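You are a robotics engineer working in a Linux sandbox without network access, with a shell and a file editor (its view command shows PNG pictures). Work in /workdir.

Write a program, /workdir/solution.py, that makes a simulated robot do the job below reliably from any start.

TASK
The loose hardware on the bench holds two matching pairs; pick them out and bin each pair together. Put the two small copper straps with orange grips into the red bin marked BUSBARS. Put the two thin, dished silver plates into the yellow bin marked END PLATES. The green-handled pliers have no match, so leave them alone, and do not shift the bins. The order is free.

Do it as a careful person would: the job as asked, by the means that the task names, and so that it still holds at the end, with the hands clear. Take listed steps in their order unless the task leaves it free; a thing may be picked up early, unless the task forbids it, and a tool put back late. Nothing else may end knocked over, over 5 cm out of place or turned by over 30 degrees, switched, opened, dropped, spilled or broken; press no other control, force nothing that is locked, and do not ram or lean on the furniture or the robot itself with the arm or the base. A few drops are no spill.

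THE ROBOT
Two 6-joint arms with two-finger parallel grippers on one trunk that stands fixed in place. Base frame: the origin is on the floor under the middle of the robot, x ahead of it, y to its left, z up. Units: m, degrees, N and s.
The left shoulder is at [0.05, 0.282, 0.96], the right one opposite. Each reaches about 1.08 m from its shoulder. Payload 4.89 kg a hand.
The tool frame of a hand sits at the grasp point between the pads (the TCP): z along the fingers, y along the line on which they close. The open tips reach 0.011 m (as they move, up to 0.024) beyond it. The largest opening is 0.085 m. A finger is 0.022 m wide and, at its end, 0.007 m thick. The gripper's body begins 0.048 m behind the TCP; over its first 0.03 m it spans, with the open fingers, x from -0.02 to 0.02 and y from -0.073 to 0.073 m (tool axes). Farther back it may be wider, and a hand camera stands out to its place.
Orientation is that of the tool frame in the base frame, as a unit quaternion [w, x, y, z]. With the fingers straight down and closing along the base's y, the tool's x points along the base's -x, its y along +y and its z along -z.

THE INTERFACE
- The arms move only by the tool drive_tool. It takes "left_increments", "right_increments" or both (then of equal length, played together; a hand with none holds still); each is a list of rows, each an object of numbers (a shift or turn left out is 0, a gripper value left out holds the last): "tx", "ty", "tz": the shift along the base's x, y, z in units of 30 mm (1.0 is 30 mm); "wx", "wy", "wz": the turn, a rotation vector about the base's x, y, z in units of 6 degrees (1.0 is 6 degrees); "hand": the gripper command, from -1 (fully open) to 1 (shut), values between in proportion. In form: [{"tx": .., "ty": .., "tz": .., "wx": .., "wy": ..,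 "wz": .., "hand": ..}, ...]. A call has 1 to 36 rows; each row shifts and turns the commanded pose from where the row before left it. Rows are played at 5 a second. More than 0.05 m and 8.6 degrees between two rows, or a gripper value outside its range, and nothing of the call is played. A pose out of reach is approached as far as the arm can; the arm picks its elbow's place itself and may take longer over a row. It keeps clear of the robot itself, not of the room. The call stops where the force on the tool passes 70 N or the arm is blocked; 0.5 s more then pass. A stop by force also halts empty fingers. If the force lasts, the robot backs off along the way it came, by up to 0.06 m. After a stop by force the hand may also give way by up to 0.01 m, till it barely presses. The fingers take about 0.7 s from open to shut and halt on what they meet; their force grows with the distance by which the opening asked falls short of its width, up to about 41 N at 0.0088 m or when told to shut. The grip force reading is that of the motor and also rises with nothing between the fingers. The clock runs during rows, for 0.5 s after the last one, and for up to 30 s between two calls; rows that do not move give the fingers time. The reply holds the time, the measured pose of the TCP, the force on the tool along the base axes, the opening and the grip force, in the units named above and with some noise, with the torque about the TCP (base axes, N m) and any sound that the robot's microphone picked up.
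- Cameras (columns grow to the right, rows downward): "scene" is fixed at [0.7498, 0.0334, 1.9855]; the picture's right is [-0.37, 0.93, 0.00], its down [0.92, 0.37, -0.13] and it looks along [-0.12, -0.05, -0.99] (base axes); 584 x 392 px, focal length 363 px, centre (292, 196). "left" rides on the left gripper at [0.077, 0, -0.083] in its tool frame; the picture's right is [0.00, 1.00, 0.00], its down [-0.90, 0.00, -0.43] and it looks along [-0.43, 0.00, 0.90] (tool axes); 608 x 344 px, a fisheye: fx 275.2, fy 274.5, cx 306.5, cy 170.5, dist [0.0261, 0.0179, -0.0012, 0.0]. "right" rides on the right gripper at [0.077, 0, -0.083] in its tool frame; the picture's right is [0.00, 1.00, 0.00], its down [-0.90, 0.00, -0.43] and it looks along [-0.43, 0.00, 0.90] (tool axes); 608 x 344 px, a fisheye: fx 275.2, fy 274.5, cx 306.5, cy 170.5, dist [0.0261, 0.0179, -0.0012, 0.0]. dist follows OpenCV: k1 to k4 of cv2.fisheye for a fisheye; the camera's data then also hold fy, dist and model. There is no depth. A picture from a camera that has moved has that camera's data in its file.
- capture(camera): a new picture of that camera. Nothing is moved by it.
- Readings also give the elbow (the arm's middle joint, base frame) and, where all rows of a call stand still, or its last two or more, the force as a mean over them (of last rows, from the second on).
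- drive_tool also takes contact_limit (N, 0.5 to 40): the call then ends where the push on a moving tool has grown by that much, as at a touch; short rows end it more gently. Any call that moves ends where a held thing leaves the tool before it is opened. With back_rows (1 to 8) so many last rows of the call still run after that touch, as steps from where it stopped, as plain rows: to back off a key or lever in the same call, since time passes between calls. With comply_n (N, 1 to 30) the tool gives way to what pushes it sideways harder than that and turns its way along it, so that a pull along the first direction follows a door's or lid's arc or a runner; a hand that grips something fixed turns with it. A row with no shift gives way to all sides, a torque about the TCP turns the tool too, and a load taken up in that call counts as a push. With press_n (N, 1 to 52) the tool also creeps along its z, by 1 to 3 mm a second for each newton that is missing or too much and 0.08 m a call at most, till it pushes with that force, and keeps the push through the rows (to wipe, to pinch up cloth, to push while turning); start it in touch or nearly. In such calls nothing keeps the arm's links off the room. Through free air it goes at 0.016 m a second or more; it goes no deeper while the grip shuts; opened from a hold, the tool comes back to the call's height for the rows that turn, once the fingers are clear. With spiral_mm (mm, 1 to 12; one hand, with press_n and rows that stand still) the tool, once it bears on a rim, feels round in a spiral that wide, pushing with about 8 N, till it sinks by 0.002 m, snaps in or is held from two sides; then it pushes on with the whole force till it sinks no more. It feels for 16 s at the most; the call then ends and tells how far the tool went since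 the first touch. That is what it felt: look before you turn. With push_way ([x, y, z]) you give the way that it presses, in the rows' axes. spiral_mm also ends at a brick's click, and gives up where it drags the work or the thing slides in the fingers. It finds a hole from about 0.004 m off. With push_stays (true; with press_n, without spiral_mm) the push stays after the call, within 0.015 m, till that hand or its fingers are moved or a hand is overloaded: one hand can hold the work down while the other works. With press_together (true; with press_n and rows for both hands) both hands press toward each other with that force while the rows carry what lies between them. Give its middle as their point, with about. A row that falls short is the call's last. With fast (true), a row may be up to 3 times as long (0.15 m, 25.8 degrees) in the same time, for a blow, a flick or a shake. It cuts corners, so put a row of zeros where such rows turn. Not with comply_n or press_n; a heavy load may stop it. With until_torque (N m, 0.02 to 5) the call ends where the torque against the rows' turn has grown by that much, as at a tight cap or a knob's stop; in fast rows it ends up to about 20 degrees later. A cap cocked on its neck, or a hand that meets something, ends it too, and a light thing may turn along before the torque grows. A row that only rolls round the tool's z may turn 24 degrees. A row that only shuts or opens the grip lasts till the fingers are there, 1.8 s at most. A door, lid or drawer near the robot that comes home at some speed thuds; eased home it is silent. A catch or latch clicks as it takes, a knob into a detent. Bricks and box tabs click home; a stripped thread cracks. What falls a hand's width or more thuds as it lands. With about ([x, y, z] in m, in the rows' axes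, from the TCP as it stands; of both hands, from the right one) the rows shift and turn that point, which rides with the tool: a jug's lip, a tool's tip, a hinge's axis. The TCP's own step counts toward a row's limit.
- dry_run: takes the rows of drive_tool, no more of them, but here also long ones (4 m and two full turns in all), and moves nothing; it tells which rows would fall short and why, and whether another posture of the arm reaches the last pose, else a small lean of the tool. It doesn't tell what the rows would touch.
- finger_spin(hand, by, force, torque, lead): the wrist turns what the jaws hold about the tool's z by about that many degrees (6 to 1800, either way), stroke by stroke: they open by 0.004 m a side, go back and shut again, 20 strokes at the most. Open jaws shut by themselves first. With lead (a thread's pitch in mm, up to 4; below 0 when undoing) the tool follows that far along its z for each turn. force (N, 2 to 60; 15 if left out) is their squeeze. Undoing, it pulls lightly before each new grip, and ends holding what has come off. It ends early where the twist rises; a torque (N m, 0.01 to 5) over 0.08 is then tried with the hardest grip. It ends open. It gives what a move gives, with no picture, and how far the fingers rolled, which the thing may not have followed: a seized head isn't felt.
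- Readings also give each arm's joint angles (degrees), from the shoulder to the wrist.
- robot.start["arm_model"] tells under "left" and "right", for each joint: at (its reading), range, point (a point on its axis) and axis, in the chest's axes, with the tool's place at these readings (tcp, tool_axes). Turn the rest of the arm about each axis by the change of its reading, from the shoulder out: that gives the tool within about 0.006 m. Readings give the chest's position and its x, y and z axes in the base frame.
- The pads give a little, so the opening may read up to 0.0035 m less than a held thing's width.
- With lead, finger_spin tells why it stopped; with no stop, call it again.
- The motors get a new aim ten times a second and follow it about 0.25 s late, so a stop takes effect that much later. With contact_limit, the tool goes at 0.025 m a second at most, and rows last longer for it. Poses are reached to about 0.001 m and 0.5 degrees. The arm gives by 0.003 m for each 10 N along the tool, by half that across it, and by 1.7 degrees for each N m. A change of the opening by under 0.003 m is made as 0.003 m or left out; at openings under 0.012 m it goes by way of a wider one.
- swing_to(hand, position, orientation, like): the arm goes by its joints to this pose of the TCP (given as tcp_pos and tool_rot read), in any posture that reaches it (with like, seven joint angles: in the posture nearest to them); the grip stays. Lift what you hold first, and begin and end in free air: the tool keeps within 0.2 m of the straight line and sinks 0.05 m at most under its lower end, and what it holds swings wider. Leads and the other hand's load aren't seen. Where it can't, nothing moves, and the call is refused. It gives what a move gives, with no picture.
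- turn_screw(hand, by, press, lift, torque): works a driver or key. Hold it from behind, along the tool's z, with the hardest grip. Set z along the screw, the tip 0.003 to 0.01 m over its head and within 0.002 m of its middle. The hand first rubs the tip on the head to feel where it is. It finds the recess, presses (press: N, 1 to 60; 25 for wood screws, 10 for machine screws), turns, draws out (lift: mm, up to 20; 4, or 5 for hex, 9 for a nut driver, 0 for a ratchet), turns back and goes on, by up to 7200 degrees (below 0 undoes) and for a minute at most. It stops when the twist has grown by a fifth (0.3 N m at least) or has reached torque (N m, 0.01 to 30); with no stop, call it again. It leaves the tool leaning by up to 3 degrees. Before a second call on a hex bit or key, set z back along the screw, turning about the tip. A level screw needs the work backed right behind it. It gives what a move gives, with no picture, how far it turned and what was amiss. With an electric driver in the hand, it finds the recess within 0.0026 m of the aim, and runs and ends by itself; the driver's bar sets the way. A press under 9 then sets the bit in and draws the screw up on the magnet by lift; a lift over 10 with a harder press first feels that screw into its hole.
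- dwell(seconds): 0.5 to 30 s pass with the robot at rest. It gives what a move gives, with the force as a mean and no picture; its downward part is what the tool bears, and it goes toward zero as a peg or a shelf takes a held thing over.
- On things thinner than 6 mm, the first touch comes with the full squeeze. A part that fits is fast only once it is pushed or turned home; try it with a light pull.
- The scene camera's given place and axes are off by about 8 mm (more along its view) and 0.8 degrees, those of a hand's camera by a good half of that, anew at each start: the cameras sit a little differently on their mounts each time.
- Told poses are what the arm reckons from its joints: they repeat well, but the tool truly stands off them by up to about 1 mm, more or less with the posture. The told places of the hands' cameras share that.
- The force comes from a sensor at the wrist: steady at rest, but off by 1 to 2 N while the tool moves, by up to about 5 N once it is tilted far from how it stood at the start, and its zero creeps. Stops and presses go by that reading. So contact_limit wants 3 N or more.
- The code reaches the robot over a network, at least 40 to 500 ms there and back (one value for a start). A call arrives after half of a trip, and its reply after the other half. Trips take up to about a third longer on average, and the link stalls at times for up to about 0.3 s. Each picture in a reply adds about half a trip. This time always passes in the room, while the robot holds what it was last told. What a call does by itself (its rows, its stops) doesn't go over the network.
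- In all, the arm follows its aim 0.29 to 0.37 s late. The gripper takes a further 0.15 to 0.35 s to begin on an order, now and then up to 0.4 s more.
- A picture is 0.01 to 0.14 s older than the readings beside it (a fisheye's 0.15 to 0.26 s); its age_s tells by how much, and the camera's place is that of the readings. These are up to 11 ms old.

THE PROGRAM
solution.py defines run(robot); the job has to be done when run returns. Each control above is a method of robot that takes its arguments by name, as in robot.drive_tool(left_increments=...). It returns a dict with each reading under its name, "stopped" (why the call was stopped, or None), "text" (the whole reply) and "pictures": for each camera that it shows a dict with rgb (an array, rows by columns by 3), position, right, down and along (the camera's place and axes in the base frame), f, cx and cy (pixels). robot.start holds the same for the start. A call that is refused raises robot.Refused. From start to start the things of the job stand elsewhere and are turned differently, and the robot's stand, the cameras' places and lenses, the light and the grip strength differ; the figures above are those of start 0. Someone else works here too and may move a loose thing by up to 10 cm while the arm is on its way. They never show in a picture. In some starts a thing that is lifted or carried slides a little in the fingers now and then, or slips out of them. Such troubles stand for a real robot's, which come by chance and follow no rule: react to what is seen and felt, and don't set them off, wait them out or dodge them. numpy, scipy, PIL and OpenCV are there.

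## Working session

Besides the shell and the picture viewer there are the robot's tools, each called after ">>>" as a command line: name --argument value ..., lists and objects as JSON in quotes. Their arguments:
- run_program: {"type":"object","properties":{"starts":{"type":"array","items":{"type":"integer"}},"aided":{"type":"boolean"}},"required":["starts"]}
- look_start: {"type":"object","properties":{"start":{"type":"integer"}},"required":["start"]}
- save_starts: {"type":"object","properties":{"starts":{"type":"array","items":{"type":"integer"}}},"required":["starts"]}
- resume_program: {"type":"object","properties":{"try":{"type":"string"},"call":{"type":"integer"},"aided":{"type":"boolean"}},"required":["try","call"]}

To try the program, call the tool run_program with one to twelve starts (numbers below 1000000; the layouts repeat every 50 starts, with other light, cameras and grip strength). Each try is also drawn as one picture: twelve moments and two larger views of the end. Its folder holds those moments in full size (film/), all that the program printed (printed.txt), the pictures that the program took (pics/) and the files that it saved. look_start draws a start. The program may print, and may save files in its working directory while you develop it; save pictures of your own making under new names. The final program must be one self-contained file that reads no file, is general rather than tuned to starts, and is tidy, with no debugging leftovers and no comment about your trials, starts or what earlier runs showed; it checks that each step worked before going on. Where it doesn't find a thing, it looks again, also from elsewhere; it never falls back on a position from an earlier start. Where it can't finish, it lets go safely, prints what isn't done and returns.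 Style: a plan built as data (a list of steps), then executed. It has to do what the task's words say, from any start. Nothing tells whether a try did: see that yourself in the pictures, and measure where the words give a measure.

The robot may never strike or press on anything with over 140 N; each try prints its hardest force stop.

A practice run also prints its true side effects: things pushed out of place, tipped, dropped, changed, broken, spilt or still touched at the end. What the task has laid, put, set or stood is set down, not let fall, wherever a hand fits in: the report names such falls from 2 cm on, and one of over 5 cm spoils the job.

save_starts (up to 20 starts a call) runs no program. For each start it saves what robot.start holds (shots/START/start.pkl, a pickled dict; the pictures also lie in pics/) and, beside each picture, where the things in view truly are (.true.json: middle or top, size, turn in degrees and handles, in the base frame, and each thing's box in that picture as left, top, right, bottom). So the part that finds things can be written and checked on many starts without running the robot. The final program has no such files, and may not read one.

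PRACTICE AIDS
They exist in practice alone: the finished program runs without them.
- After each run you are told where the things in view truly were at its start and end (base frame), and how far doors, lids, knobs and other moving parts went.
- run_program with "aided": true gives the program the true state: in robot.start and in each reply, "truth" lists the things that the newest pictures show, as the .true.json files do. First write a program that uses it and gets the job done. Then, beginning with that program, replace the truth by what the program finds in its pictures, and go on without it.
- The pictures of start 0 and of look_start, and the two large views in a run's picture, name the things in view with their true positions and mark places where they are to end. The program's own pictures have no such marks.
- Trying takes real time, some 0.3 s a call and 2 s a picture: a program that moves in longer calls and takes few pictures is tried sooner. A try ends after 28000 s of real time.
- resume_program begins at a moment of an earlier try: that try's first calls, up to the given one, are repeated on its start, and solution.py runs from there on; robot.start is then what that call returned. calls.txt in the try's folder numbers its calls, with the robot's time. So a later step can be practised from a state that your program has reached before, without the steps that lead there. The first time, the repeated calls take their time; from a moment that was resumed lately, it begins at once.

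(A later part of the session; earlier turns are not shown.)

```bash
cd /workdir; cat dev/vt.py; cat dev/t2.py; cat dev/t3.py; cat dev/pt.py; cat dev/t4.py; cat solution.py; cat dev/lib.py
```

```text
import sys,pickle,json,time,types
import numpy as np,cv2
S=types.ModuleType('S');sys.modules['S']=S
exec(open('dev/src/a_geometry.py').read()+open('dev/src/b_vision.py').read(),S.__dict__)
from scipy.spatial.transform import Rotation as Rot
def quat2R(q): return Rot.from_quat([q[1],q[2],q[3],q[0]]).as_matrix()
ALL=list(range(20))+list(range(50,70))+list(range(100,120))
def start(s): return pickle.load(open(f'shots/{s}/start.pkl','rb'))
def tool(d,side): return S.Pose(np.array(d[side+'_tcp_pos']),quat2R(d[side+'_tool_rot']))
def truth(s):
    out={}
    for r in (s%50,s%50+50,s%50+100):
      for c in ['scene','left','right']:
        for t in json.load(open(f'shots/{r}/pics/000_{c}.true.json'))['things']: out[(t['name'],tuple(t['centre']))]=t
    return conv(list(out.values()))
def conv(ts):
    bins=sorted(t['centre'][1] for t in ts if t['name']=='parts bin');L=[]
    for t in ts:
        k={'copper busbar':'strap','pliers':'pliers','end plate':'plate'}.get(t['name']) or ('red' if t['centre'][1]>np.mean(bins) else 'yellow')
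        L.append(S.Thing(k,np.array(t['centre'][:2]),t['yaw']-(90 if t['name']=='parts bin' else 0)))
    return L
def view(d,cam):
    p=d['pictures'][cam]
    if cam=='scene': return S.View(p)
    T=tool(d,cam);m,v=S.fit_mount(p,T);f=S.finger_points(S.OPEN)
    return S.View(p,m,[S.carried(T,g*[1,s,1]) for s in (1,-1) for g in (f[f[:,2]>-0.028],f[f[:,2]<-0.02])]+[S.carried(T,S.grid([-.02,.02],[-.05,0,.05],[-.048,-.07]))])
def draw(v,things,col=(255,0,0),im=None):
    if im is None: im=np.clip(v.rgb*200*(0.4+0.6*v.valid[...,None]),0,255).astype(np.uint8)
    for t in things:
        l,w,h=S.SIZE[t.kind]
        polys=[S.outline(l,w,h,1)] if t.kind not in('red','yellow') else S.bin_faces()
        for P in polys: cv2.polylines(im,[np.rint(v.pixels(t.point(P))*16).astype(np.int32)],True,col,1,cv2.LINE_AA,4)
    return im
import sys; sys.path.insert(0,'dev')
from vt import *
from multiprocessing import Pool
cv2.setNumThreads(1)
def job(s):
    d=start(s);T=truth(s);out=[]
    for cam in ['scene','left','right']:
        t0=time.time();v=view(d,cam);tm=[time.time()-t0]
        e=S.find_edge(v);tm.append(time.time()-t0)
        ex=e[0] if e else 0.55
        lane=lambda xy: ex-0.03<xy[0]<ex+0.36 and abs(xy[1])<0.8
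        D=S.find_straps(v,lane);tm.append(time.time()-t0)
        D+=S.find_plates(v,lane);tm.append(time.time()-t0)
        D+=S.find_pliers(v,lane);tm.append(time.time()-t0)
        bf={}
        for c in('red','yellow'):
            b=S.find_bin(v,c,lambda xy:ex<xy[0]<ex+0.6 and abs(xy[1])<0.7)
            if b: D.append(b);bf[c]=v.binfit
        tm.append(time.time()-t0)
        out.append(dict(s=s,cam=cam,e=e,ef=getattr(v,'edgefit',0),D=[(t.kind,t.xy,t.yaw,t.doubt,v.share(t)) for t in D],T=[(t.kind,t.xy,t.yaw,v.doubt(t.xy),v.share(t)) for t in T],fits=v.fits,tm=tm,bf=bf))
        im=draw(v,D);
        if e: cv2.polylines(im,[np.rint(v.pixels(np.array([[e[0]+e[1]*y,y,S.BENCH] for y in(-1,1)]))).astype(np.int32)],False,(0,0,255),1)
        cv2.imwrite(f'dev/out/{s}_{cam}.png',np.ascontiguousarray(im.transpose(1,0,2)[::-1,::-1,::-1]))
    return out
if __name__=='__main__':
    L=eval(sys.argv[1]) if len(sys.argv)>1 else ALL
    with Pool(2) as p: R=sum(p.map(job,L),[])
    pickle.dump(R,open('dev/res.pkl','wb'))
import sys; sys.path.insert(0,'dev')
from vt import *
np.set_printoptions(suppress=True,precision=2,linewidth=200)
R=pickle.load(open('dev/res.pkl','rb'))
print('times',np.diff(np.c_[np.zeros(len(R)),[r['tm'] for r in R]]).mean(0))
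E={}
for r in R:
    g='scene' if r['cam']=='scene' else 'hand'
    for k,xy,yaw,db,sh in r['T']:
        c=[d for d in r['D'] if d[0]==k and np.linalg.norm(d[1]-xy)<0.05]
        if not c:
            if sh>0.9: print('MISS',r['s'],r['cam'],k,xy,'doubt %.4f share %.2f'%(db,sh),[np.array(f[1:]) for f in r['fits'] if np.linalg.norm(f[0][:2]-xy)<0.05] if k=='plate' else '')
            continue
        d=c[0];da=S.wrap(d[2]-yaw,180 if k in('strap','plate') else 360)
        if d[4]>(0.9 if k in('strap','plate','pliers') else 0.7):
            E.setdefault((g,k),[]).append(np.r_[(d[1]-xy)*1000,da,np.linalg.norm(d[1]-xy)/d[3]])
            if abs(da)>6 or np.linalg.norm(d[1]-xy)>2.2*d[3]: print('BAD',r['s'],r['cam'],k,(d[1]-xy)*1000,'da %.1f doubt %.4f share %.2f'%(da,d[3],d[4]))
    for d in r['D']:
        if not any(t[0]==d[0] and np.linalg.norm(d[1]-t[1])<0.05 for t in r['T']) and not(d[0]=='pliers' and not any(t[0]=='pliers' for t in r['T'])) and d[4]>0.6:
            print('FALSE',r['s'],r['cam'],d[0],d[1],'doubt %.4f share %.2f'%d[3:],[np.array(f[1:]) for f in r['fits'] if np.linalg.norm(f[0][:2]-d[1])<0.01] if d[0]=='plate' else '')
for k in sorted(E): a=np.array(E[k]);print(k,len(a),'mean',a.mean(0),'std',a.std(0),'max',np.abs(a).max(0))
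for l in range(20):
    q=[r for r in R if r['s']%50==l]
    if q: print(l,' '.join('%s%.0f/%.0f/%.1f'%(r['cam'][0],r['e'][0]*1000,r['e'][1]*1000,r['ef']) if r['e'] else r['cam'][0]+'None%.2f'%r['ef'] for r in q))
import sys,pickle,json,time,types,glob
import numpy as np,cv2
S=types.ModuleType('S');sys.modules['S']=S
exec(compile(''.join(open(f).read() for f in sorted(glob.glob('dev/src/[a-z]_*.py'))),'sol','exec'),S.__dict__)
EDGE=[586,536,536,486,586,536,486,536,536,586,586,536,486,536,536,536,536,586,586,586]
def truth(s):
    out={}
    for r in (s%50,s%50+50,s%50+100):
      for c in ['scene','left','right']:
        for t in json.load(open(f'shots/{r}/pics/000_{c}.true.json'))['things']: out[(t['name'],tuple(t['centre']))]=t
    return conv(list(out.values()))
def conv(ts):
    bins=sorted(t['centre'][1] for t in ts if t['name']=='parts bin');L=[]
    for t in ts:
        k={'copper busbar':'strap','pliers':'pliers','end plate':'plate'}.get(t['name']) or ('red' if t['centre'][1]>np.mean(bins) else 'yellow')
        L.append(S.Thing(k,np.array(t['centre'][:2]),t['yaw']-(90 if t['name']=='parts bin' else 0),0.003))
    return L
def world(s):
    w=S.World();w.edge=(EDGE[s]/1000+0.003,0,0.003);w.things=truth(s)
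    if not w.of_kind('pliers'):
        for r in pickle.load(open('dev/res.pkl','rb')):
            if r['s']==s and r['cam']!='scene':
                d=[d for d in r['D'] if d[0]=='pliers']
                if d: w.things.append(S.Thing('pliers',d[0][1],d[0][2],0.005));break
    return w
NOW={s:S.joints_for(s,S.Pose(np.array([0.4,-0.5*g,1.2]),S.DOWN)) for s,g in S.SIGN.items()}
import sys; sys.path.insert(0,'dev')
from pt import *
np.set_printoptions(suppress=True,precision=2,linewidth=200)
def job(s):
    w=world(s);o=[f'== {s} edge {EDGE[s]} '+' '.join(f'{b.kind}{b.xy}/{S.wrap(b.yaw):.0f}' for b in w.of_kind('red','yellow'))]
    for st in w.unsorted('strap'):
        t0=time.time();p=S.plan_pick(w,st,NOW)
        if not p: o.append(f'  strap {st.xy} NONE');continue
        pl=S.plan_place(w,p.side,st,S.compose(S.inverted(p.pose),S.frame_of(st)),p.width,None if p.relay else w.bin('red'),NOW)
        o.append(f'  strap {st.xy} {p.side} cost {p.cost:.2f} w {p.width} op {p.opening:.3f} lean {np.degrees(np.arccos(-p.pose.R[2,2])):.0f} relay {p.relay} | '+(f'place {pl.cost:.2f} lean {np.degrees(np.arccos(-pl.pose.R[2,2])):.0f}' if pl else 'NOPLACE')+f' t {time.time()-t0:.1f}')
        if pl and not p.relay: st.xy,st.yaw,st.base=pl.thing.xy,pl.thing.yaw,pl.thing.base
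        else: w.things.remove(st)
    t0=time.time();opts=S.pinch_options(w,None)
    o.append('  opts '+' '.join(f'{c:.1f}{sd[0]}{k}/{r}' for c,sd,k,r in opts[:8])+f' t {time.time()-t0:.1f}')
    for k in range(2):
        t0=time.time();L=[(S.plan_slide(w,p,opts,NOW),p) for p in w.unsorted('plate')];L=[l for l in L if l[0]]
        if not L: o.append('  plate NONE');break
        sl,p=min(L,key=lambda l:l[0].cost);start=p.xy,p.yaw
        p.xy=sl.path.p[-1,:2];p.yaw=p.yaw+S.heading((sl.path.R[-1]@sl.path.R[0].T)[:,0])
        pi=S.plan_pinch(w,p,opts)
        lay=pi and S.plan_lay(w,pi.side,p,pi.grip)
        o.append(f'  plate {start[0]}/{S.wrap(start[1],180):.0f} {sl.side} cost {sl.cost:.2f} len {S.norm(np.diff(sl.path.p,axis=0)).sum():.2f} -> {p.xy}/{S.wrap(p.yaw,180):.0f} | '+(f'pinch {pi.side} {pi.cost:.2f} psi {S.heading(pi.pose.R[:,2]):.0f} from {pi.approach.p-pi.pose.p} | way {lay.way} last {lay.stages[-1]}' if pi else 'NOPINCH')+f' t {time.time()-t0:.1f}')
        w.things.remove(p)
    return '\n'.join(o)
if __name__=='__main__':
    from multiprocessing import Pool
    with Pool(2) as p:
        for r in p.imap(job,eval(sys.argv[1])): print(r)
import numpy as np, cv2, pickle, json
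from scipy.spatial.transform import Rotation as Rot
def quat2R(q): return Rot.from_quat([q[1],q[2],q[3],q[0]]).as_matrix()
def R2quat(R):
    q=Rot.from_matrix(R).as_quat(); return [float(q[3]),float(q[0]),float(q[1]),float(q[2])]
DOWN=np.diag([-1.,1,-1])
def Rz(d): return Rot.from_euler('z',d,degrees=True).as_matrix()
def Ry(d): return Rot.from_euler('y',d,degrees=True).as_matrix()
def Rx(d): return Rot.from_euler('x',d,degrees=True).as_matrix()
class Arm:
    def __init__(s,robot,side):
        s.r=robot;s.side=side;s.last=robot.start;s.sync(robot.start)
    def sync(s,rep):
        s.last=rep
        s.p=np.array(rep[s.side+'_tcp_pos']);s.R=quat2R(rep[s.side+'_tool_rot'])
    def rows(s,p,R,step=0.04,turn=7.5,hand=None):
        d=np.array(p)-s.p; w=Rot.from_matrix(R@s.R.T).as_rotvec(degrees=True)
        n=max(1,int(np.ceil(max(np.linalg.norm(d)/step,np.linalg.norm(w)/turn))))
        row=dict(zip(['tx','ty','tz','wx','wy','wz'],map(float,list(d/n/0.03)+list(w/n/6))))
        if hand is not None: row['hand']=hand
        return [dict(row) for _ in range(n)]
    def go(s,p,R=None,step=0.04,turn=7.5,hand=None,**kw):
        R=s.R if R is None else R
        rows=s.rows(p,R,step,turn,hand)
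        for i in range(0,len(rows),36):
            rep=s.r.drive_tool(**{s.side+'_increments':rows[i:i+36]},**kw); s.sync(rep)
            if rep['stopped']: break
        return rep
    def grip(s,h):
        rep=s.r.drive_tool(**{s.side+'_increments':[{'hand':h}]}); s.sync(rep); return rep
    def show(s,tag=''):
        l=s.last;k=s.side
        print(tag,'t',l['t'],'p',l[k+'_tcp_pos'],'F',l[k+'_ft_force'],'T',l[k+'_wrist_torque'],'w',l[k+'_gripper_width'],'gf',l[k+'_finger_force'],'j',l[k+'_joint angles'],'stop',l['stopped'])
    def cam(s,pos,R):
        return s.go(np.array(pos)-R@np.array([0.077,0,-0.083]),R)
def axang(a,t):
    K=np.array([[0,-a[2],a[1]],[a[2],0,-a[0]],[-a[1],a[0],0]])
    return np.eye(3)+np.sin(t)*K+(1-np.cos(t))*K@K
class Kin:
    def __init__(s,start,side):
        m=start['arm_model'][side]; k=[0,1,3,4,5,6]
        C=np.array(start['chest axes']).T; o=np.array(start['chest position'])
        s.q0=np.array(m['at'])[k]; s.rng=np.array(m['range'])[k]
        s.pt=np.array(m['point'])[k]@C.T+o; s.ax=np.array(m['axis'])[k]@C.T; s.ax/=np.linalg.norm(s.ax,axis=1)[:,None]
        s.tcp=C@np.array(m['tcp'])+o; s.R0=C@np.array(m['tool_axes']).T
    def fk(s,q):
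        R=np.eye(3);t=np.zeros(3);P=[];A=[]
        for i in range(6):
            P.append(R@s.pt[i]+t);A.append(R@s.ax[i])
            Ri=axang(s.ax[i],np.radians(q[i]-s.q0[i]))
            t=t+R@(s.pt[i]-Ri@s.pt[i]);R=R@Ri
        return R@s.tcp+t,R@s.R0,np.array(P),np.array(A)
    def ik(s,p,R,q):
        q=np.array(q,float)
        for it in range(100):
            pp,RR,P,A=s.fk(q)
            e=np.r_[p-pp,0.3*Rot.from_matrix(R@RR.T).as_rotvec()]
            if np.linalg.norm(e)<1e-4: return q
            J=np.vstack([np.cross(A,pp-P).T,0.3*A.T])
            d=np.degrees(J.T@np.linalg.solve(J@J.T+1e-4*np.eye(6),e))
            q=np.clip(q+d/max(1,np.abs(d).max()/15),s.rng[:,0],s.rng[:,1])
        return None
def frame(z,x):
    z=np.array(z,float);z/=np.linalg.norm(z);x=np.array(x,float);x-=z*(x@z);x/=np.linalg.norm(x)
    return np.c_[x,np.cross(z,x),z]
def project(c,P):
    d=np.asarray(P,float)-np.array(c['position'])
    x=d@np.array(c['right']);y=d@np.array(c['down']);z=d@np.array(c['along'])
    if c.get('model')=='fisheye':
        r=np.hypot(x,y);th=np.arctan2(r,z);k=c['dist'];t2=th*th
        s=th*(1+t2*(k[0]+t2*(k[1]+t2*(k[2]+t2*k[3]))))/np.maximum(r,1e-9)
        return np.stack([c['cx']+c['f']*x*s,c['cy']+c['fy']*y*s],-1)
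    return np.stack([c['cx']+c['f']*x/z,c['cy']+c['f']*y/z],-1)
def load(f):
    c=json.load(open(f[:-4]+'.json'));c['rgb']=np.ascontiguousarray(cv2.imread(f)[:,:,::-1]);return c
def plane(c,o,u,v,ur,vr,res,grid=0.01,gam=1):
    a=np.arange(ur[0],ur[1],res);b=np.arange(vr[0],vr[1],res)
    P=np.array(o)+a[None,:,None]*np.array(u)+b[:,None,None]*np.array(v)
    m=project(c,P).astype(np.float32)
    im=cv2.remap(c['rgb'],m[...,0],m[...,1],cv2.INTER_CUBIC)
    im=(255*(im/255.)**gam).astype(np.uint8)
    if grid:
        ov=im.copy()
        for g in np.arange(np.ceil(ur[0]/grid),ur[1]/grid):
            x=int(round((g*grid-ur[0])/res));cv2.line(ov,(x,0),(x,9999),(255,0,0) if g%5==0 else (0,255,0),1)
            if g%2==0: cv2.putText(im,str(int(round(g*grid*1000))),(x-10,12),0,.35,(255,255,0),1);cv2.putText(ov,str(int(round(g*grid*1000))),(x-10,12),0,.35,(255,255,0),1)
        for g in np.arange(np.ceil(vr[0]/grid),vr[1]/grid):
            y=int(round((g*grid-vr[0])/res));cv2.line(ov,(0,y),(9999,y),(255,0,0) if g%5==0 else (0,255,0),1)
            if g%2==0: cv2.putText(im,str(int(round(g*grid*1000))),(0,y+4),0,.35,(255,255,0),1);cv2.putText(ov,str(int(round(g*grid*1000))),(0,y+4),0,.35,(255,255,0),1)
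        im=cv2.addWeighted(im,.7,ov,.3,0)
    return im
def level(psi,cam,pitch=0):
    z=Rz(psi)@Ry(pitch)@[1,0,0]; return frame(z,Rz(psi)@[0,cam,0])
def tip(w): return 0.0237-0.0568+np.sqrt(0.0572**2-(w/2-0.0068)**2)
def cmd(w): return 1-2*w/0.0853
def jq(A): return np.array(A.last[A.side+'_joint angles'])[[0,1,3,4,5,6]]
def jgo(A,K,p,R,seed=None,**kw):
    q0=jq(A);q=K.ik(np.array(p),R,q0 if seed is None else seed);assert q is not None
    n=2
    while True:
        ps=[(A.p,A.R)]+[K.fk(q0+(q-q0)*t)[:2] for t in np.linspace(0,1,n+1)[1:]]
        d=[(b[0]-a[0],Rot.from_matrix(b[1]@a[1].T).as_rotvec(degrees=True)) for a,b in zip(ps,ps[1:])]
        if max(max(np.linalg.norm(a)/.04,np.linalg.norm(b)/7.5) for a,b in d)<=1: break
        n+=1
    rows=[dict(zip(['tx','ty','tz','wx','wy','wz'],map(float,list(a/.03)+list(b/6)))) for a,b in d]
    for i in range(0,n,36):
        A.sync(A.r.drive_tool(**{A.side+'_increments':rows[i:i+36]},**kw))
    A.go(p,R)
def truth(robot,name,cam='scene'):
    r=robot.capture(camera=cam)
    for t in r['truth']:
        if t['name'] in name: print('   ',t['name'],t['centre'],t['yaw'],t['tilt'],t['foot_top_z'])
import numpy as np
SIGN={'right':1,'left':-1}
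UP=np.array([0.,0,1])
UPPER,FORE,OFFSET,WRIST,HANDLEN=0.425,0.392,0.134,0.1,0.242
def unit(v): return v/np.maximum(np.linalg.norm(v,axis=-1,keepdims=True),1e-9)
def dot(a,b): return np.sum(a*b,axis=-1)
def shoulder(side): return np.array([0.06,-0.42*SIGN[side],0.96])
def axes(a): 
    return np.stack([np.cos(a),np.sin(a),0*a],-1),np.stack([-np.sin(a),np.cos(a),0*a],-1)
def inverse(side,p,R):
    s=SIGN[side]; x,z=R[...,0],R[...,2]
    w=p-HANDLEN*z-shoulder(side)
    with np.errstate(invalid='ignore'):
        a=np.arctan2(w[...,1],w[...,0])-np.arcsin(s*OFFSET/np.hypot(w[...,0],w[...,1]))
        u,n=axes(a); k=unit(np.cross(z,n)); v=w-WRIST*k
        out,up=dot(v,u),v[...,2]
        elbow=np.arccos((out**2+up**2-UPPER**2-FORE**2)/(2*UPPER*FORE))
    lift=np.arctan2(out,up)-np.arctan2(FORE*np.sin(elbow),UPPER+FORE*np.cos(elbow))
    w1=lift+elbow+np.arctan2(k[...,2],dot(k,u))
    w2=np.arccos(np.clip(s*dot(z,n),-1,1))
    w3=s*np.arctan2(dot(np.cross(-k,x),z),dot(-k,x))
    return np.degrees(np.stack([s*a,lift,elbow,w1,w2,w3],-1))
def forward(side,q):
    s=SIGN[side]; j1,lift,elbow,w1,w2,w3=np.moveaxis(np.radians(q),-1,0)
    u,n=axes(s*j1)
    def way(t): return np.sin(t)[...,None]*u+np.cos(t)[...,None]*UP
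    e=shoulder(side)+UPPER*way(lift); f=e+FORE*way(lift+elbow); v=f+s*OFFSET*n
    k=way(np.pi/2-(w1-lift-elbow)); w=v+WRIST*k
    z=s*np.cos(w2)[...,None]*n+np.sin(w2)[...,None]*np.cross(n,k)
    x=-np.cos(w3)[...,None]*k-np.sin(s*w3)[...,None]*np.cross(z,k)
    return w+HANDLEN*z,np.stack([x,np.cross(z,x),z],-1),np.stack([e,f,v,w],-2)
import re
def row(d,w): return dict(zip(['tx','ty','tz','wx','wy','wz'],map(float,list(np.array(d)/.03)+list(np.array(w)/6))))
def run(robot):
    A=Arm(robot,'right');K=Kin(robot.start,'right')
    B=Arm(robot,'left');KB=Kin(robot.start,'left')
    jgo(B,KB,[0.35,0.6,1.22],DOWN);B.show()
    for cam in (1,-1):
      jgo(A,K,[0.53,0.15,1.0],level(25,cam),seed=inverse('right',np.array([0.53,0.15,1.0]),level(25,cam)));A.show()
      for psi in [0,15,30,45,60]:
        for y in [0.05,0.15,0.25,0.35]:
            R=level(psi,cam);p=np.array([0.52,y,0.863])
            rows=[row(p-A.p,Rot.from_matrix(R@A.R.T).as_rotvec(degrees=True))]+[row([-0.005,0,0],[0,0,0])]*30
            t=robot.dry_run(right_increments=rows)['text']
            m=re.search(r'rows? (\d+)',t);n=int(m.group(1)) if m else 99
            pp=p-[0.005*(n-2),0,0];q=inverse('right',pp,R);L=forward('right',q)[2]
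            print(cam,psi,y,'last ok x %.3f'%pp[0],q.round(0),'f,v,w x',L[1:,0].round(3),t[:150].replace('\n',' '))
import numpy as np, cv2, pickle, json
from scipy.spatial.transform import Rotation as Rot
def quat2R(q): return Rot.from_quat([q[1],q[2],q[3],q[0]]).as_matrix()
def R2quat(R):
    q=Rot.from_matrix(R).as_quat(); return [float(q[3]),float(q[0]),float(q[1]),float(q[2])]
DOWN=np.diag([-1.,1,-1])
def Rz(d): return Rot.from_euler('z',d,degrees=True).as_matrix()
def Ry(d): return Rot.from_euler('y',d,degrees=True).as_matrix()
def Rx(d): return Rot.from_euler('x',d,degrees=True).as_matrix()
class Arm:
    def __init__(s,robot,side):
        s.r=robot;s.side=side;s.last=robot.start;s.sync(robot.start)
    def sync(s,rep):
        s.last=rep
        s.p=np.array(rep[s.side+'_tcp_pos']);s.R=quat2R(rep[s.side+'_tool_rot'])
    def rows(s,p,R,step=0.04,turn=7.5,hand=None):
        d=np.array(p)-s.p; w=Rot.from_matrix(R@s.R.T).as_rotvec(degrees=True)
        n=max(1,int(np.ceil(max(np.linalg.norm(d)/step,np.linalg.norm(w)/turn))))
        row=dict(zip(['tx','ty','tz','wx','wy','wz'],map(float,list(d/n/0.03)+list(w/n/6))))
        if hand is not None: row['hand']=hand
        return [dict(row) for _ in range(n)]
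    def go(s,p,R=None,step=0.04,turn=7.5,hand=None,**kw):
        R=s.R if R is None else R
        rows=s.rows(p,R,step,turn,hand)
        for i in range(0,len(rows),36):
            rep=s.r.drive_tool(**{s.side+'_increments':rows[i:i+36]},**kw); s.sync(rep)
            if rep['stopped']: break
        return rep
    def grip(s,h):
        rep=s.r.drive_tool(**{s.side+'_increments':[{'hand':h}]}); s.sync(rep); return rep
    def show(s,tag=''):
        l=s.last;k=s.side
        print(tag,'t',l['t'],'p',l[k+'_tcp_pos'],'F',l[k+'_ft_force'],'T',l[k+'_wrist_torque'],'w',l[k+'_gripper_width'],'gf',l[k+'_finger_force'],'j',l[k+'_joint angles'],'stop',l['stopped'])
    def cam(s,pos,R):
        return s.go(np.array(pos)-R@np.array([0.077,0,-0.083]),R)
def axang(a,t):
    K=np.array([[0,-a[2],a[1]],[a[2],0,-a[0]],[-a[1],a[0],0]])
    return np.eye(3)+np.sin(t)*K+(1-np.cos(t))*K@K
class Kin:
    def __init__(s,start,side):
        m=start['arm_model'][side]; k=[0,1,3,4,5,6]
        C=np.array(start['chest axes']).T; o=np.array(start['chest position'])
        s.q0=np.array(m['at'])[k]; s.rng=np.array(m['range'])[k]
        s.pt=np.array(m['point'])[k]@C.T+o; s.ax=np.array(m['axis'])[k]@C.T; s.ax/=np.linalg.norm(s.ax,axis=1)[:,None]
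        s.tcp=C@np.array(m['tcp'])+o; s.R0=C@np.array(m['tool_axes']).T
    def fk(s,q):
        R=np.eye(3);t=np.zeros(3);P=[];A=[]
        for i in range(6):
            P.append(R@s.pt[i]+t);A.append(R@s.ax[i])
            Ri=axang(s.ax[i],np.radians(q[i]-s.q0[i]))
            t=t+R@(s.pt[i]-Ri@s.pt[i]);R=R@Ri
        return R@s.tcp+t,R@s.R0,np.array(P),np.array(A)
    def ik(s,p,R,q):
        q=np.array(q,float)
        for it in range(100):
            pp,RR,P,A=s.fk(q)
            e=np.r_[p-pp,0.3*Rot.from_matrix(R@RR.T).as_rotvec()]
            if np.linalg.norm(e)<1e-4: return q
            J=np.vstack([np.cross(A,pp-P).T,0.3*A.T])
            d=np.degrees(J.T@np.linalg.solve(J@J.T+1e-4*np.eye(6),e))
            q=np.clip(q+d/max(1,np.abs(d).max()/15),s.rng[:,0],s.rng[:,1])
        return None
def frame(z,x):
    z=np.array(z,float);z/=np.linalg.norm(z);x=np.array(x,float);x-=z*(x@z);x/=np.linalg.norm(x)
    return np.c_[x,np.cross(z,x),z]
def project(c,P):
    d=np.asarray(P,float)-np.array(c['position'])
    x=d@np.array(c['right']);y=d@np.array(c['down']);z=d@np.array(c['along'])
    if c.get('model')=='fisheye':
        r=np.hypot(x,y);th=np.arctan2(r,z);k=c['dist'];t2=th*th
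        s=th*(1+t2*(k[0]+t2*(k[1]+t2*(k[2]+t2*k[3]))))/np.maximum(r,1e-9)
        return np.stack([c['cx']+c['f']*x*s,c['cy']+c['fy']*y*s],-1)
    return np.stack([c['cx']+c['f']*x/z,c['cy']+c['f']*y/z],-1)
def load(f):
    c=json.load(open(f[:-4]+'.json'));c['rgb']=np.ascontiguousarray(cv2.imread(f)[:,:,::-1]);return c
def plane(c,o,u,v,ur,vr,res,grid=0.01,gam=1):
    a=np.arange(ur[0],ur[1],res);b=np.arange(vr[0],vr[1],res)
    P=np.array(o)+a[None,:,None]*np.array(u)+b[:,None,None]*np.array(v)
    m=project(c,P).astype(np.float32)
    im=cv2.remap(c['rgb'],m[...,0],m[...,1],cv2.INTER_CUBIC)
    im=(255*(im/255.)**gam).astype(np.uint8)
    if grid:
        ov=im.copy()
        for g in np.arange(np.ceil(ur[0]/grid),ur[1]/grid):
            x=int(round((g*grid-ur[0])/res));cv2.line(ov,(x,0),(x,9999),(255,0,0) if g%5==0 else (0,255,0),1)
            if g%2==0: cv2.putText(im,str(int(round(g*grid*1000))),(x-10,12),0,.35,(255,255,0),1);cv2.putText(ov,str(int(round(g*grid*1000))),(x-10,12),0,.35,(255,255,0),1)
        for g in np.arange(np.ceil(vr[0]/grid),vr[1]/grid):
            y=int(round((g*grid-vr[0])/res));cv2.line(ov,(0,y),(9999,y),(255,0,0) if g%5==0 else (0,255,0),1)
            if g%2==0: cv2.putText(im,str(int(round(g*grid*1000))),(0,y+4),0,.35,(255,255,0),1);cv2.putText(ov,str(int(round(g*grid*1000))),(0,y+4),0,.35,(255,255,0),1)
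        im=cv2.addWeighted(im,.7,ov,.3,0)
    return im
def level(psi,cam,pitch=0):
    z=Rz(psi)@Ry(pitch)@[1,0,0]; return frame(z,Rz(psi)@[0,cam,0])
def tip(w): return 0.0237-0.0568+np.sqrt(0.0572**2-(w/2-0.0068)**2)
def cmd(w): return 1-2*w/0.0853
def jq(A): return np.array(A.last[A.side+'_joint angles'])[[0,1,3,4,5,6]]
def jgo(A,K,p,R,seed=None,**kw):
    q0=jq(A);q=K.ik(np.array(p),R,q0 if seed is None else seed);assert q is not None
    n=2
    while True:
        ps=[(A.p,A.R)]+[K.fk(q0+(q-q0)*t)[:2] for t in np.linspace(0,1,n+1)[1:]]
        d=[(b[0]-a[0],Rot.from_matrix(b[1]@a[1].T).as_rotvec(degrees=True)) for a,b in zip(ps,ps[1:])]
        if max(max(np.linalg.norm(a)/.04,np.linalg.norm(b)/7.5) for a,b in d)<=1: break
        n+=1
    rows=[dict(zip(['tx','ty','tz','wx','wy','wz'],map(float,list(a/.03)+list(b/6)))) for a,b in d]
    for i in range(0,n,36):
        A.sync(A.r.drive_tool(**{A.side+'_increments':rows[i:i+36]},**kw))
    A.go(p,R)
def truth(robot,name,cam='scene'):
    r=robot.capture(camera=cam)
    for t in r['truth']:
        if t['name'] in name: print('   ',t['name'],t['centre'],t['yaw'],t['tilt'],t['foot_top_z'])
```

```bash
cd /workdir; ls runs/017_start0 runs/017_start0/pics runs/017_start0/film; cat runs/017_start0/calls.txt | head -50; ls shots/0 shots/0/pics; cat shots/0/pics/*scene*.true.json | head -80
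```

```text
runs/017_start0:
calls.txt
film
film.png
pics
printed.txt
solution.py

runs/017_start0/film:
00_0s.png
01_0s.png
02_10s.png
03_10s.png
04_10s.png
05_10s.png
06_19s.png
07_19s.png
08_19s.png
09_19s.png
10_23s.png
11_23s.png

runs/017_start0/pics:
000_left.json
000_left.png
000_right.json
000_right.png
000_scene.json
000_scene.png
1 3.1 s drive_tool
2 4.0 s drive_tool
3 9.8 s drive_tool
4 10.8 s drive_tool
5 10.9 s dry_run
6 11.0 s dry_run
7 11.2 s dry_run
8 11.3 s dry_run
9 11.5 s dry_run
10 11.6 s dry_run
11 11.7 s dry_run
12 11.9 s dry_run
13 12.0 s dry_run
14 12.2 s dry_run
15 12.3 s dry_run
16 12.4 s dry_run
17 12.6 s dry_run
18 12.7 s dry_run
19 12.9 s dry_run
20 13.0 s dry_run
21 13.2 s dry_run
22 13.3 s dry_run
23 13.4 s dry_run
24 13.6 s dry_run
25 19.4 s drive_tool
26 20.3 s drive_tool
27 20.4 s dry_run
28 20.6 s dry_run
29 20.7 s dry_run
30 20.9 s dry_run
31 21.0 s dry_run
32 21.1 s dry_run
33 21.3 s dry_run
34 21.4 s dry_run
35 21.5 s dry_run
36 21.7 s dry_run
37 21.8 s dry_run
38 22.0 s dry_run
39 22.1 s dry_run
40 22.2 s dry_run
41 22.4 s dry_run
42 22.5 s dry_run
43 22.7 s dry_run
44 22.8 s dry_run
45 22.9 s dry_run
46 23.1 s dry_run
shots/0:
pics
start.pkl

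shots/0/pics:
000_left.json
000_left.png
000_left.true.json
000_right.json
000_right.png
000_right.true.json
000_scene.json
000_scene.png
000_scene.true.json
{"time_s": 0.0, "things": [{"name": "copper busbar", "centre": [0.795, 0.319, 0.867], "size": [0.09, 0.025, 0.014], "yaw": 110.0, "tilt": 0, "foot_top_z": [0.86, 0.874], "box": [359, 287, 389, 296]}, {"name": "parts bin", "centre": [0.929, 0.102, 0.922], "size": [0.15, 0.235, 0.125], "yaw": 4.0, "tilt": 0, "foot_top_z": [0.86, 0.985], "handles": [[0.938, -0.012, 0.925]], "box": [240, 271, 340, 355]}, {"name": "copper busbar", "centre": [0.624, -0.133, 0.867], "size": [0.09, 0.025, 0.014], "yaw": -110.0, "tilt": 0, "foot_top_z": [0.86, 0.874], "box": [245, 172, 271, 195]}, {"name": "end plate", "centre": [0.695, 0.086, 0.863], "size": [0.148, 0.088, 0.006], "yaw": -169.0, "tilt": 0, "foot_top_z": [0.86, 0.866], "box": [296, 205, 333, 258]}, {"name": "parts bin", "centre": [0.92, -0.131, 0.922], "size": [0.15, 0.235, 0.125], "yaw": -90.0, "tilt": 0, "foot_top_z": [0.86, 0.985], "handles": [[0.806, -0.131, 0.925]], "box": [169, 227, 256, 329]}, {"name": "end plate", "centre": [0.754, -0.321, 0.863], "size": [0.148, 0.088, 0.006], "yaw": -103.0, "tilt": 0, "foot_top_z": [0.86, 0.866], "box": [159, 174, 213, 224]}]}
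```

```bash
cd /workdir; for r in 010 013 014 015 016; do echo "=== $r"; sed -n '/^def run/,$p' runs/${r}_start0/solution.py; done | head -230
```

```text
=== 010
def run(robot):
    L=Arm(robot,'left');A=Arm(robot,'right');K=Kin(robot.start,'right')
    L.go([0.4,0.55,1.25],DOWN)
    c=np.array([0.695,0.086,0.866]);R=Rz(11-90)@DOWN;w=0.08
    jgo(A,K,c+[0,0,0.1],R);A.grip(cmd(w));A.show()
    A.go(c+[0,0,tip(w)+0.008],R)
    A.go(c+[0,0,tip(w)-0.005],R,step=0.002,contact_limit=4);A.show('touch')
    z=A.p[2]
    def drag(x,y,a,f,**k):
        A.go([x,y,A.p[2]],Rz(a-90)@DOWN,press_n=f,**k);A.show('drag %g %g %g'%(x,y,a));tr(robot)
    drag(c[0],c[1],11,12)
    drag(c[0],c[1],71,12,step=0.012,turn=4)
    drag(c[0],c[1],11,20,step=0.012,turn=4)
    drag(0.66,0.02,71,12,step=0.012,turn=4)
    drag(0.66,0.2,91,12,step=0.02,turn=4)
    drag(0.622,0.05,0,15,step=0.02,turn=6)
    A.go(A.p+[0,0,0.02],step=0.005);A.go(A.p+[0,0,0.08]);tr(robot)
=== 013
def run(robot):
    L=Arm(robot,'left');A=Arm(robot,'right');K=Kin(robot.start,'right')
    L.go([0.4,0.55,1.25],DOWN)
    c=np.array([0.695,0.086,0.866]);a=11
    for w,f in [(0.04,12),(0.052,12),(0.052,20),(0.062,12)]:
        c[2]=0.866;R=Rz(a-90)@DOWN
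        jgo(A,K,c+[0,0,0.08],R);A.grip(cmd(w))
        A.go(c+[0,0,tip(w)+0.006],R)
        A.go(c+[0,0,tip(w)-0.005],R,step=0.002,contact_limit=4);A.show('\ntouch %g %g'%(w,f))
        def drag(x,y,a,**k):
            A.go([x,y,A.p[2]],Rz(a-90)@DOWN,press_n=f,**k);A.show('drag %.3f %.3f %g'%(x,y,a));return tr(robot)
        drag(c[0],c[1],a)
        drag(0.68,-0.01,a+45,step=0.01,turn=4)
        drag(0.68,0.14,a+90,step=0.01,turn=4)
        drag(0.68,0.0,a,step=0.01,turn=4)
        drag(0.68,0.086,a,step=0.02,turn=4)
        A.go(A.p+[0,0,0.02],step=0.005);A.go(A.p+[0,0,0.08]);c,a=tr(robot);a=(a+90)%180-90
=== 014
def run(robot):
    L=Arm(robot,'left');A=Arm(robot,'right');K=Kin(robot.start,'right')
    L.go([0.4,0.55,1.25],DOWN)
    c=np.array([0.695,0.086,0.866]);a=11
    for w,f,kind,length in [(0.04,12,'orbit',0.3),(0.04,22,'orbit',0.3),(0.04,22,'orbit',0.15),(0.04,22,'zig',0.3),(0.04,22,'zig',0.15),(0.04,12,'zig',0.3),(0.025,22,'zig',0.3),(0.05,22,'zig',0.15),(0.05,22,'orbit',0.15),(0.04,30,'zig',0.15),(0.04,22,'zig',0.08)]:
        c[2]=0.866;R=Rz(a-90)@DOWN
        jgo(A,K,c+[0,0,0.06],R,hand=None) if 0 else jgo(A,K,c+[0,0,0.06],R);A.grip(cmd(w))
        A.go(c+[0,0,tip(w)+0.006],R)
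        A.go(c+[0,0,tip(w)-0.005],R,step=0.002,contact_limit=4)
        da=60 if a<30 else -60
        n=int(length/0.01) if length>0.1 else 15;t=np.linspace(0,1,n+1);g=np.array([0.685,0.07])
        P=c[:2]+(g-c[:2])*t[:,None]
        if kind=='orbit':
            k=round(length/0.15);P=P+0.024*np.c_[np.cos(2*np.pi*k*t)-1,np.sin(2*np.pi*k*t)]*[0.9,1.1]
        else: P[:,1]+=np.interp(t,[0,.25,.75,1],[0,-length/4,length/4,0])
        rows=[{}]*3+[dict(tx=float(d[0]/.03),ty=float(d[1]/.03),wz=da/n/6) for d in np.diff(P,axis=0)]
        A.sync(robot.drive_tool(right_increments=rows,press_n=f));l=A.last
        A.go(A.p+[0,0,0.015],step=0.005);s2=A.last['stopped'];A.go(A.p+[0,0,0.05]);c2,a2=tr(robot)
        print(w,f,kind,length,'turn',(a2-a+90)%180-90,'of',da,'slip',((c2[:2]-g)*1000).round(),'z',l['right_tcp_pos'][2],l['right_ft_force'],l['right_wrist_torque'],l['stopped'],s2)
        a=a+((a2-a+90)%180-90);c=c2
=== 015
def run(robot):
    A=Arm(robot,'left');K=Kin(robot.start,'left')
    c=np.array([0.795,0.319,0.86]);R=Rz(20)@DOWN;u=Rz(110)@[1,0,0]
    jgo(A,K,c+[0,0,0.14],R);tr(robot);A.go(c+[0,0,0.06]);tr(robot);A.grip(1)
    for o in [0,0.037]:
        A.go(c+u*o+[0,0,0.045],R)
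        A.go(c+u*o+[0,0,0.02],R,step=0.002,contact_limit=4);print(o,A.p[2]-0.0237-0.86)
        A.go(c+u*o+[0,0,0.05],R)
    A.go(c+[0,0,0.06],R);A.grip(cmd(0.065));A.go(c+[0,0,tip(0.045)+0.005],R,step=0.005);A.show();A.grip(1);A.show();tr(robot)
    A.sync(robot.dwell(seconds=1));A.show()
    A.go(c+[0,0,0.1]);A.sync(robot.dwell(seconds=1));A.show();tr(robot)
    A.go(c+[0,0,tip(0.045)+0.005],R,step=0.01);A.grip(cmd(0.06));tr(robot);A.go(c+[0,0,0.07])
    R=Rz(110)@DOWN
    A.go(c+[0,0,0.07],R);A.grip(cmd(0.05));tr(robot);A.go(c+[0,0,tip(0.025)+0.004],R,step=0.005);A.show();A.grip(1);A.show();tr(robot)
    A.go(c+[0,0,0.1]);A.show();tr(robot)
    A.go(c+[0,0,tip(0.025)+0.004],R,step=0.01);A.grip(cmd(0.04));tr(robot);A.go(c+[0,0,0.07])
=== 016
def run(robot):
    A=Arm(robot,'right');K=Kin(robot.start,'right')
    B=Arm(robot,'left');KB=Kin(robot.start,'left')
    jgo(B,KB,[0.35,0.6,1.25],DOWN)
    for y,psi in [(-0.3,0),(0.0,0),(0.2,20)]:
        R=Rz(psi)@Ry(-70)@DOWN@Rz(0)
        R=frame(Rz(psi)@Ry(10)@[1,0,0],[0,0,1.]) if False else level(psi,1,20)
        jgo(A,K,[0.62,y,1.06],R);A.show()
        robot.capture(camera='right')
    robot.capture(camera='scene')
```

View /workdir/start0/pics/000_scene.png

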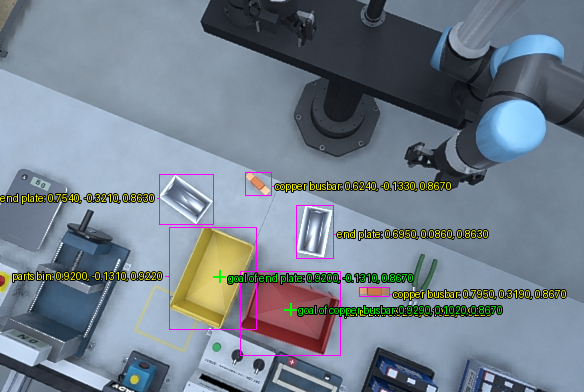

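```bash
cd /workdir; for r in 006 007 008 009; do echo "=== $r"; sed -n '/^def run/,$p' runs/${r}_start0/solution.py; done | head -150; cat runs/009_start0/printed.txt | cut -c1-260 | head -70
```

```text
=== 006
def run(robot):
    A=Arm.__new__(Arm);A.r=robot;A.side='right';A.sync(robot.dwell(seconds=0.5))
    a=np.radians(55);R=level(0,1,55)
    E=np.array([1.005,-0.131,0.864]);z=R[:,2]
    A.go(E-0.15*z+[-0.02,0,0.15],R);A.show()
    A.go(E-0.15*z+[0,0,0.02],R);A.show()
    A.go(E-0.15*z+[0,0,-0.01],R,step=0.003,contact_limit=3);A.show('touch');truth(robot,'end plate parts bin','right')
    A.grip(cmd(0.035));A.show();truth(robot,'end plate parts bin','right')
    A.go(A.p-0.05*z,R,step=0.01);A.show();truth(robot,'end plate parts bin','right')
    A.go(A.p+[-0.05,0,0.1],R);A.show();truth(robot,'end plate parts bin','right')
=== 007
def run(robot):
    A=Arm.__new__(Arm);A.r=robot;A.side='right';A.sync(robot.dwell(seconds=0.5))
    R=level(0,1,55)
    E=np.array([1.012,-0.131,0.864]);z=R[:,2]
    A.go(E-0.15*z+[-0.03,0,0.15],R);A.show()
    A.go(E-0.15*z+[0,0,0.02],R);A.show()
    A.go(E-0.15*z+[0,0,-0.01],R,step=0.003,contact_limit=3);A.show('touch');truth(robot,'end plate','right')
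    E=A.p+0.15*z;E[2]=0.864
    w=0.045
    A.grip(cmd(w));A.show();truth(robot,'end plate','right')
    for th,p in [(40,60),(30,68),(22,74),(15,78),(9,78)]:
        R=level(0,1,p);z=R[:,2];dn=np.array([-np.sin(np.radians(p)),0,-np.cos(np.radians(p))])
        C=E+0.148*np.array([-np.cos(np.radians(th)),0,np.sin(np.radians(th))])
        A.go(C-dn*w/2-z*(tip(w)-0.016),R,step=0.006,turn=2);A.show(th);truth(robot,'end plate parts bin','right')
    A.go(A.p+[-0.01,0,0.01],R,step=0.003);A.show();truth(robot,'end plate parts bin','right')
    A.go(A.p+[-0.0,0,0.13],R);A.show();truth(robot,'end plate parts bin','right')
=== 008
def run(robot):
    A=Arm.__new__(Arm);A.r=robot;A.side='right';A.sync(robot.dwell(seconds=0.5))
    R=level(0,1,55)
    E=np.array([1.005,-0.131,0.864]);z=R[:,2]
    A.go(E-0.15*z+[-0.02,0,0.15],R)
    A.go(E-0.15*z+[0,0,0.035],R)
    A.grip(-0.5)
    A.go(A.p+[-0.05,0,0.1],R);A.show()
=== 009
def run(robot):
    A=Arm.__new__(Arm);A.r=robot;A.side='right';A.sync(robot.dwell(seconds=0.5))
    R=level(0,1,52)
    E=np.array([1.005,-0.131,0.864]);z=R[:,2]
    A.go(E-0.152*z+[-0.02,0,0.15],R)
    A.go(E-0.152*z+[0,0,0.015],R)
    E[0]=1.023
    A.go(E-0.152*z+[0,0,0.01],R)
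    A.go(E-0.15*z+[0,0,-0.01],R,step=0.003,contact_limit=3);A.show('touch');tr(robot)
    E=np.array([1.028-0.003,-0.131,0.864])
    w=0.05
    A.grip(cmd(0.02));tr(robot)
    for th,p,w,d in [(46,54,0.03,0.026),(38,58,0.04,0.028),(30,62,0.045,0.028),(22,67,0.05,0.027),(15,72,0.055,0.022),(10,74,0.06,0.016)]:
        R=level(0,1,p);z=R[:,2];dn=np.array([-np.sin(np.radians(p)),0,-np.cos(np.radians(p))])
        C=E+0.148*np.array([-np.cos(np.radians(th)),0,np.sin(np.radians(th))])
        A.go(C-dn*w/2-z*(tip(w)-d),R,step=0.005,turn=2,hand=cmd(w));A.show(th);tr(robot)
    A.go(A.p+[-0.006,0,0.015],R,step=0.003);A.show();tr(robot)
    A.go(A.p+[-0.0,0,0.13],R);A.show();tr(robot)
    A.grip(1)
    # walls: fingers shut, tool y along the bin
    R=level(0,1,85)
    for name,start,end in [('side low',[0.87,-0.131,0.925],[0.87,-0.131-0.062,0.925]),('side top',[0.87,-0.15,0.995],[0.87,-0.131-0.075,0.995])]:
        A.go([0.87,-0.131,1.03],R);A.go(start,R);A.go(end,R,step=0.005);A.show(name);A.go(start,R);tr(robot)
    R=level(0,1,70)
    A.go([0.9,-0.145,1.03],R);A.go([0.97,-0.145,0.997],R);A.go([1.012,-0.145,0.997],R,step=0.005);A.show('back top');A.go([0.97,-0.145,0.997],R);tr(robot)
    R=level(0,1,90)
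    A.go([0.81,-0.145,1.03],R);A.go([0.81,-0.145,0.965],R);A.go([0.81,-0.145,0.93],R,step=0.003,contact_limit=3);A.show('front top');A.go([0.81,-0.145,1.05],R);tr(robot)
touch t 45.4 p [0.9298, -0.131, 0.9894] F [-0.1, 1.2, 0.7] T [-0.14, 0.16, -0.11] w 0.006 gf 40.3 j [12.0, 47.7, 0.0, 61.1, 146.3, 97.6, 99.6] stop stopped in row 4 (right hand): the force on the tool changed by as much as was asked; the commanded pose now lie
[([0.98, -0.13, 0.926], -176.0, 52, [0.864, 0.987]), ([0.92, -0.131, 0.922], -90.0, 0, [0.86, 0.985])]
[([0.978, -0.13, 0.922], -177.0, 49, [0.864, 0.98]), ([0.92, -0.131, 0.922], -90.0, 0, [0.86, 0.985])]
46 t 48.5 p [0.9357, -0.1314, 0.9774] F [-1.4, 1.0, 2.2] T [-0.07, 0.14, -0.09] w 0.03 gf 0.1 j [11.6, 49.3, 0.0, 58.9, 143.8, 96.4, 99.3] stop None
[([0.977, -0.128, 0.918], -180.0, 45, [0.864, 0.973]), ([0.92, -0.131, 0.922], -90.0, 0, [0.86, 0.985])]
38 t 50.2 p [0.9277, -0.1305, 0.9609] F [-1.0, 0.2, 1.1] T [-0.04, 0.09, -0.02] w 0.0405 gf 0.8 j [11.7, 49.8, 0.0, 58.3, 139.8, 96.3, 100.1] stop None
[([0.971, -0.128, 0.91], 180.0, 36, [0.864, 0.957]), ([0.92, -0.131, 0.922], -90.0, 0, [0.86, 0.985])]
30 t 51.9 p [0.9202, -0.1307, 0.9436] F [-1.8, 0.4, 1.1] T [-0.08, 0.02, -0.03] w 0.0452 gf 0.7 j [11.6, 50.4, 0.0, 57.4, 135.4, 95.5, 100.3] stop None
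[([0.965, -0.128, 0.902], 180.0, 28, [0.864, 0.939]), ([0.92, -0.131, 0.922], -90.0, 0, [0.86, 0.985])]
22 t 53.9 p [0.913, -0.1319, 0.9235] F [-0.7, 0.8, 0.2] T [-0.06, 0.05, -0.03] w 0.0504 gf 0.4 j [11.4, 51.8, 0.0, 55.2, 129.4, 94.6, 100.4] stop None
[([0.961, -0.128, 0.89], -180.0, 19, [0.864, 0.917]), ([0.921, -0.131, 0.922], -90.0, 0, [0.86, 0.985])]
15 t 55.6 p [0.9088, -0.1307, 0.9087] F [-1.4, 0.2, 0.6] T [0.01, 0.04, 0.0] w 0.0556 gf 0.7 j [11.1, 53.6, 0.0, 51.7, 123.0, 93.1, 100.4] stop None
[([0.959, -0.128, 0.88], -180.0, 10, [0.864, 0.895]), ([0.921, -0.131, 0.922], -90.0, 0, [0.86, 0.985])]
10 t 56.9 p [0.9073, -0.1312, 0.9025] F [0.1, 1.0, 2.9] T [0.03, 0.09, -0.07] w 0.0596 gf 0.1 j [11.0, 54.3, 0.0, 50.5, 120.7, 92.7, 100.5] stop None
[([0.958, -0.128, 0.867], -180.0, 0, [0.864, 0.87]), ([0.921, -0.131, 0.922], -90.0, 0, [0.86, 0.985])]
 t 59.1 p [0.9014, -0.1311, 0.9166] F [0.2, 0.3, 0.9] T [-0.03, 0.06, -0.02] w 0.0596 gf 0.0 j [11.2, 53.0, 0.0, 50.7, 119.3, 93.5, 100.6] stop None
[([0.958, -0.128, 0.867], -180.0, 0, [0.864, 0.87]), ([0.921, -0.131, 0.922], -90.0, 0, [0.86, 0.985])]
 t 60.8 p [0.9013, -0.1307, 1.046] F [0.3, 0.4, 1.1] T [-0.02, 0.07, -0.02] w 0.0596 gf 0.0 j [11.2, 50.7, 0.0, 36.0, 102.2, 93.1, 101.1] stop None
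[([0.958, -0.128, 0.867], -180.0, 0, [0.864, 0.87]), ([0.921, -0.131, 0.922], -90.0, 0, [0.86, 0.985])]
side low t 68.7 p [0.8704, -0.1926, 0.9247] F [0.8, 1.7, 1.0] T [-0.13, 0.07, 0.03] w 0.0 gf 28.9 j [6.7, 50.4, 0.0, 50.4, 105.4, 90.7, 97.0] stop None
[([0.955, -0.132, 0.867], -178.0, 0, [0.864, 0.87]), ([0.918, -0.137, 0.922], -88.0, 0, [0.86, 0.985])]
side top t 75.3 p [0.8704, -0.2058, 0.9942] F [0.3, 1.9, 1.0] T [0.0, 0.02, 0.01] w 0.0 gf 29.4 j [5.7, 47.8, 0.0, 45.0, 97.9, 90.3, 95.4] stop None
[([0.954, -0.136, 0.867], -176.0, 0, [0.864, 0.87]), ([0.917, -0.142, 0.922], -86.0, 0, [0.86, 0.985])]
back top t 80.7 p [0.9892, -0.1457, 0.9966] F [-0.5, 0.5, 0.8] T [-0.07, -0.03, -0.02] w 0.0 gf 29.6 j [9.3, 73.1, 0.0, 1.2, 94.5, 93.1, 98.5] stop None
[([0.954, -0.136, 0.867], -176.0, 0, [0.864, 0.87]), ([0.917, -0.142, 0.922], -86.0, 0, [0.86, 0.985])]
front top t 88.0 p [0.8107, -0.1448, 0.9471] F [0.2, 0.4, 1.2] T [-0.03, 0.07, 0.02] w 0.0 gf 29.0 j [10.5, 45.5, 0.0, 54.6, 99.9, 90.0, 100.7] stop stopped in row 9 (right hand): the force on the tool changed by as much as was asked; the commanded pose now li
[([0.953, -0.136, 0.867], -176.0, 0, [0.864, 0.87]), ([0.917, -0.142, 0.922], -86.0, 0, [0.86, 0.985])]
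```

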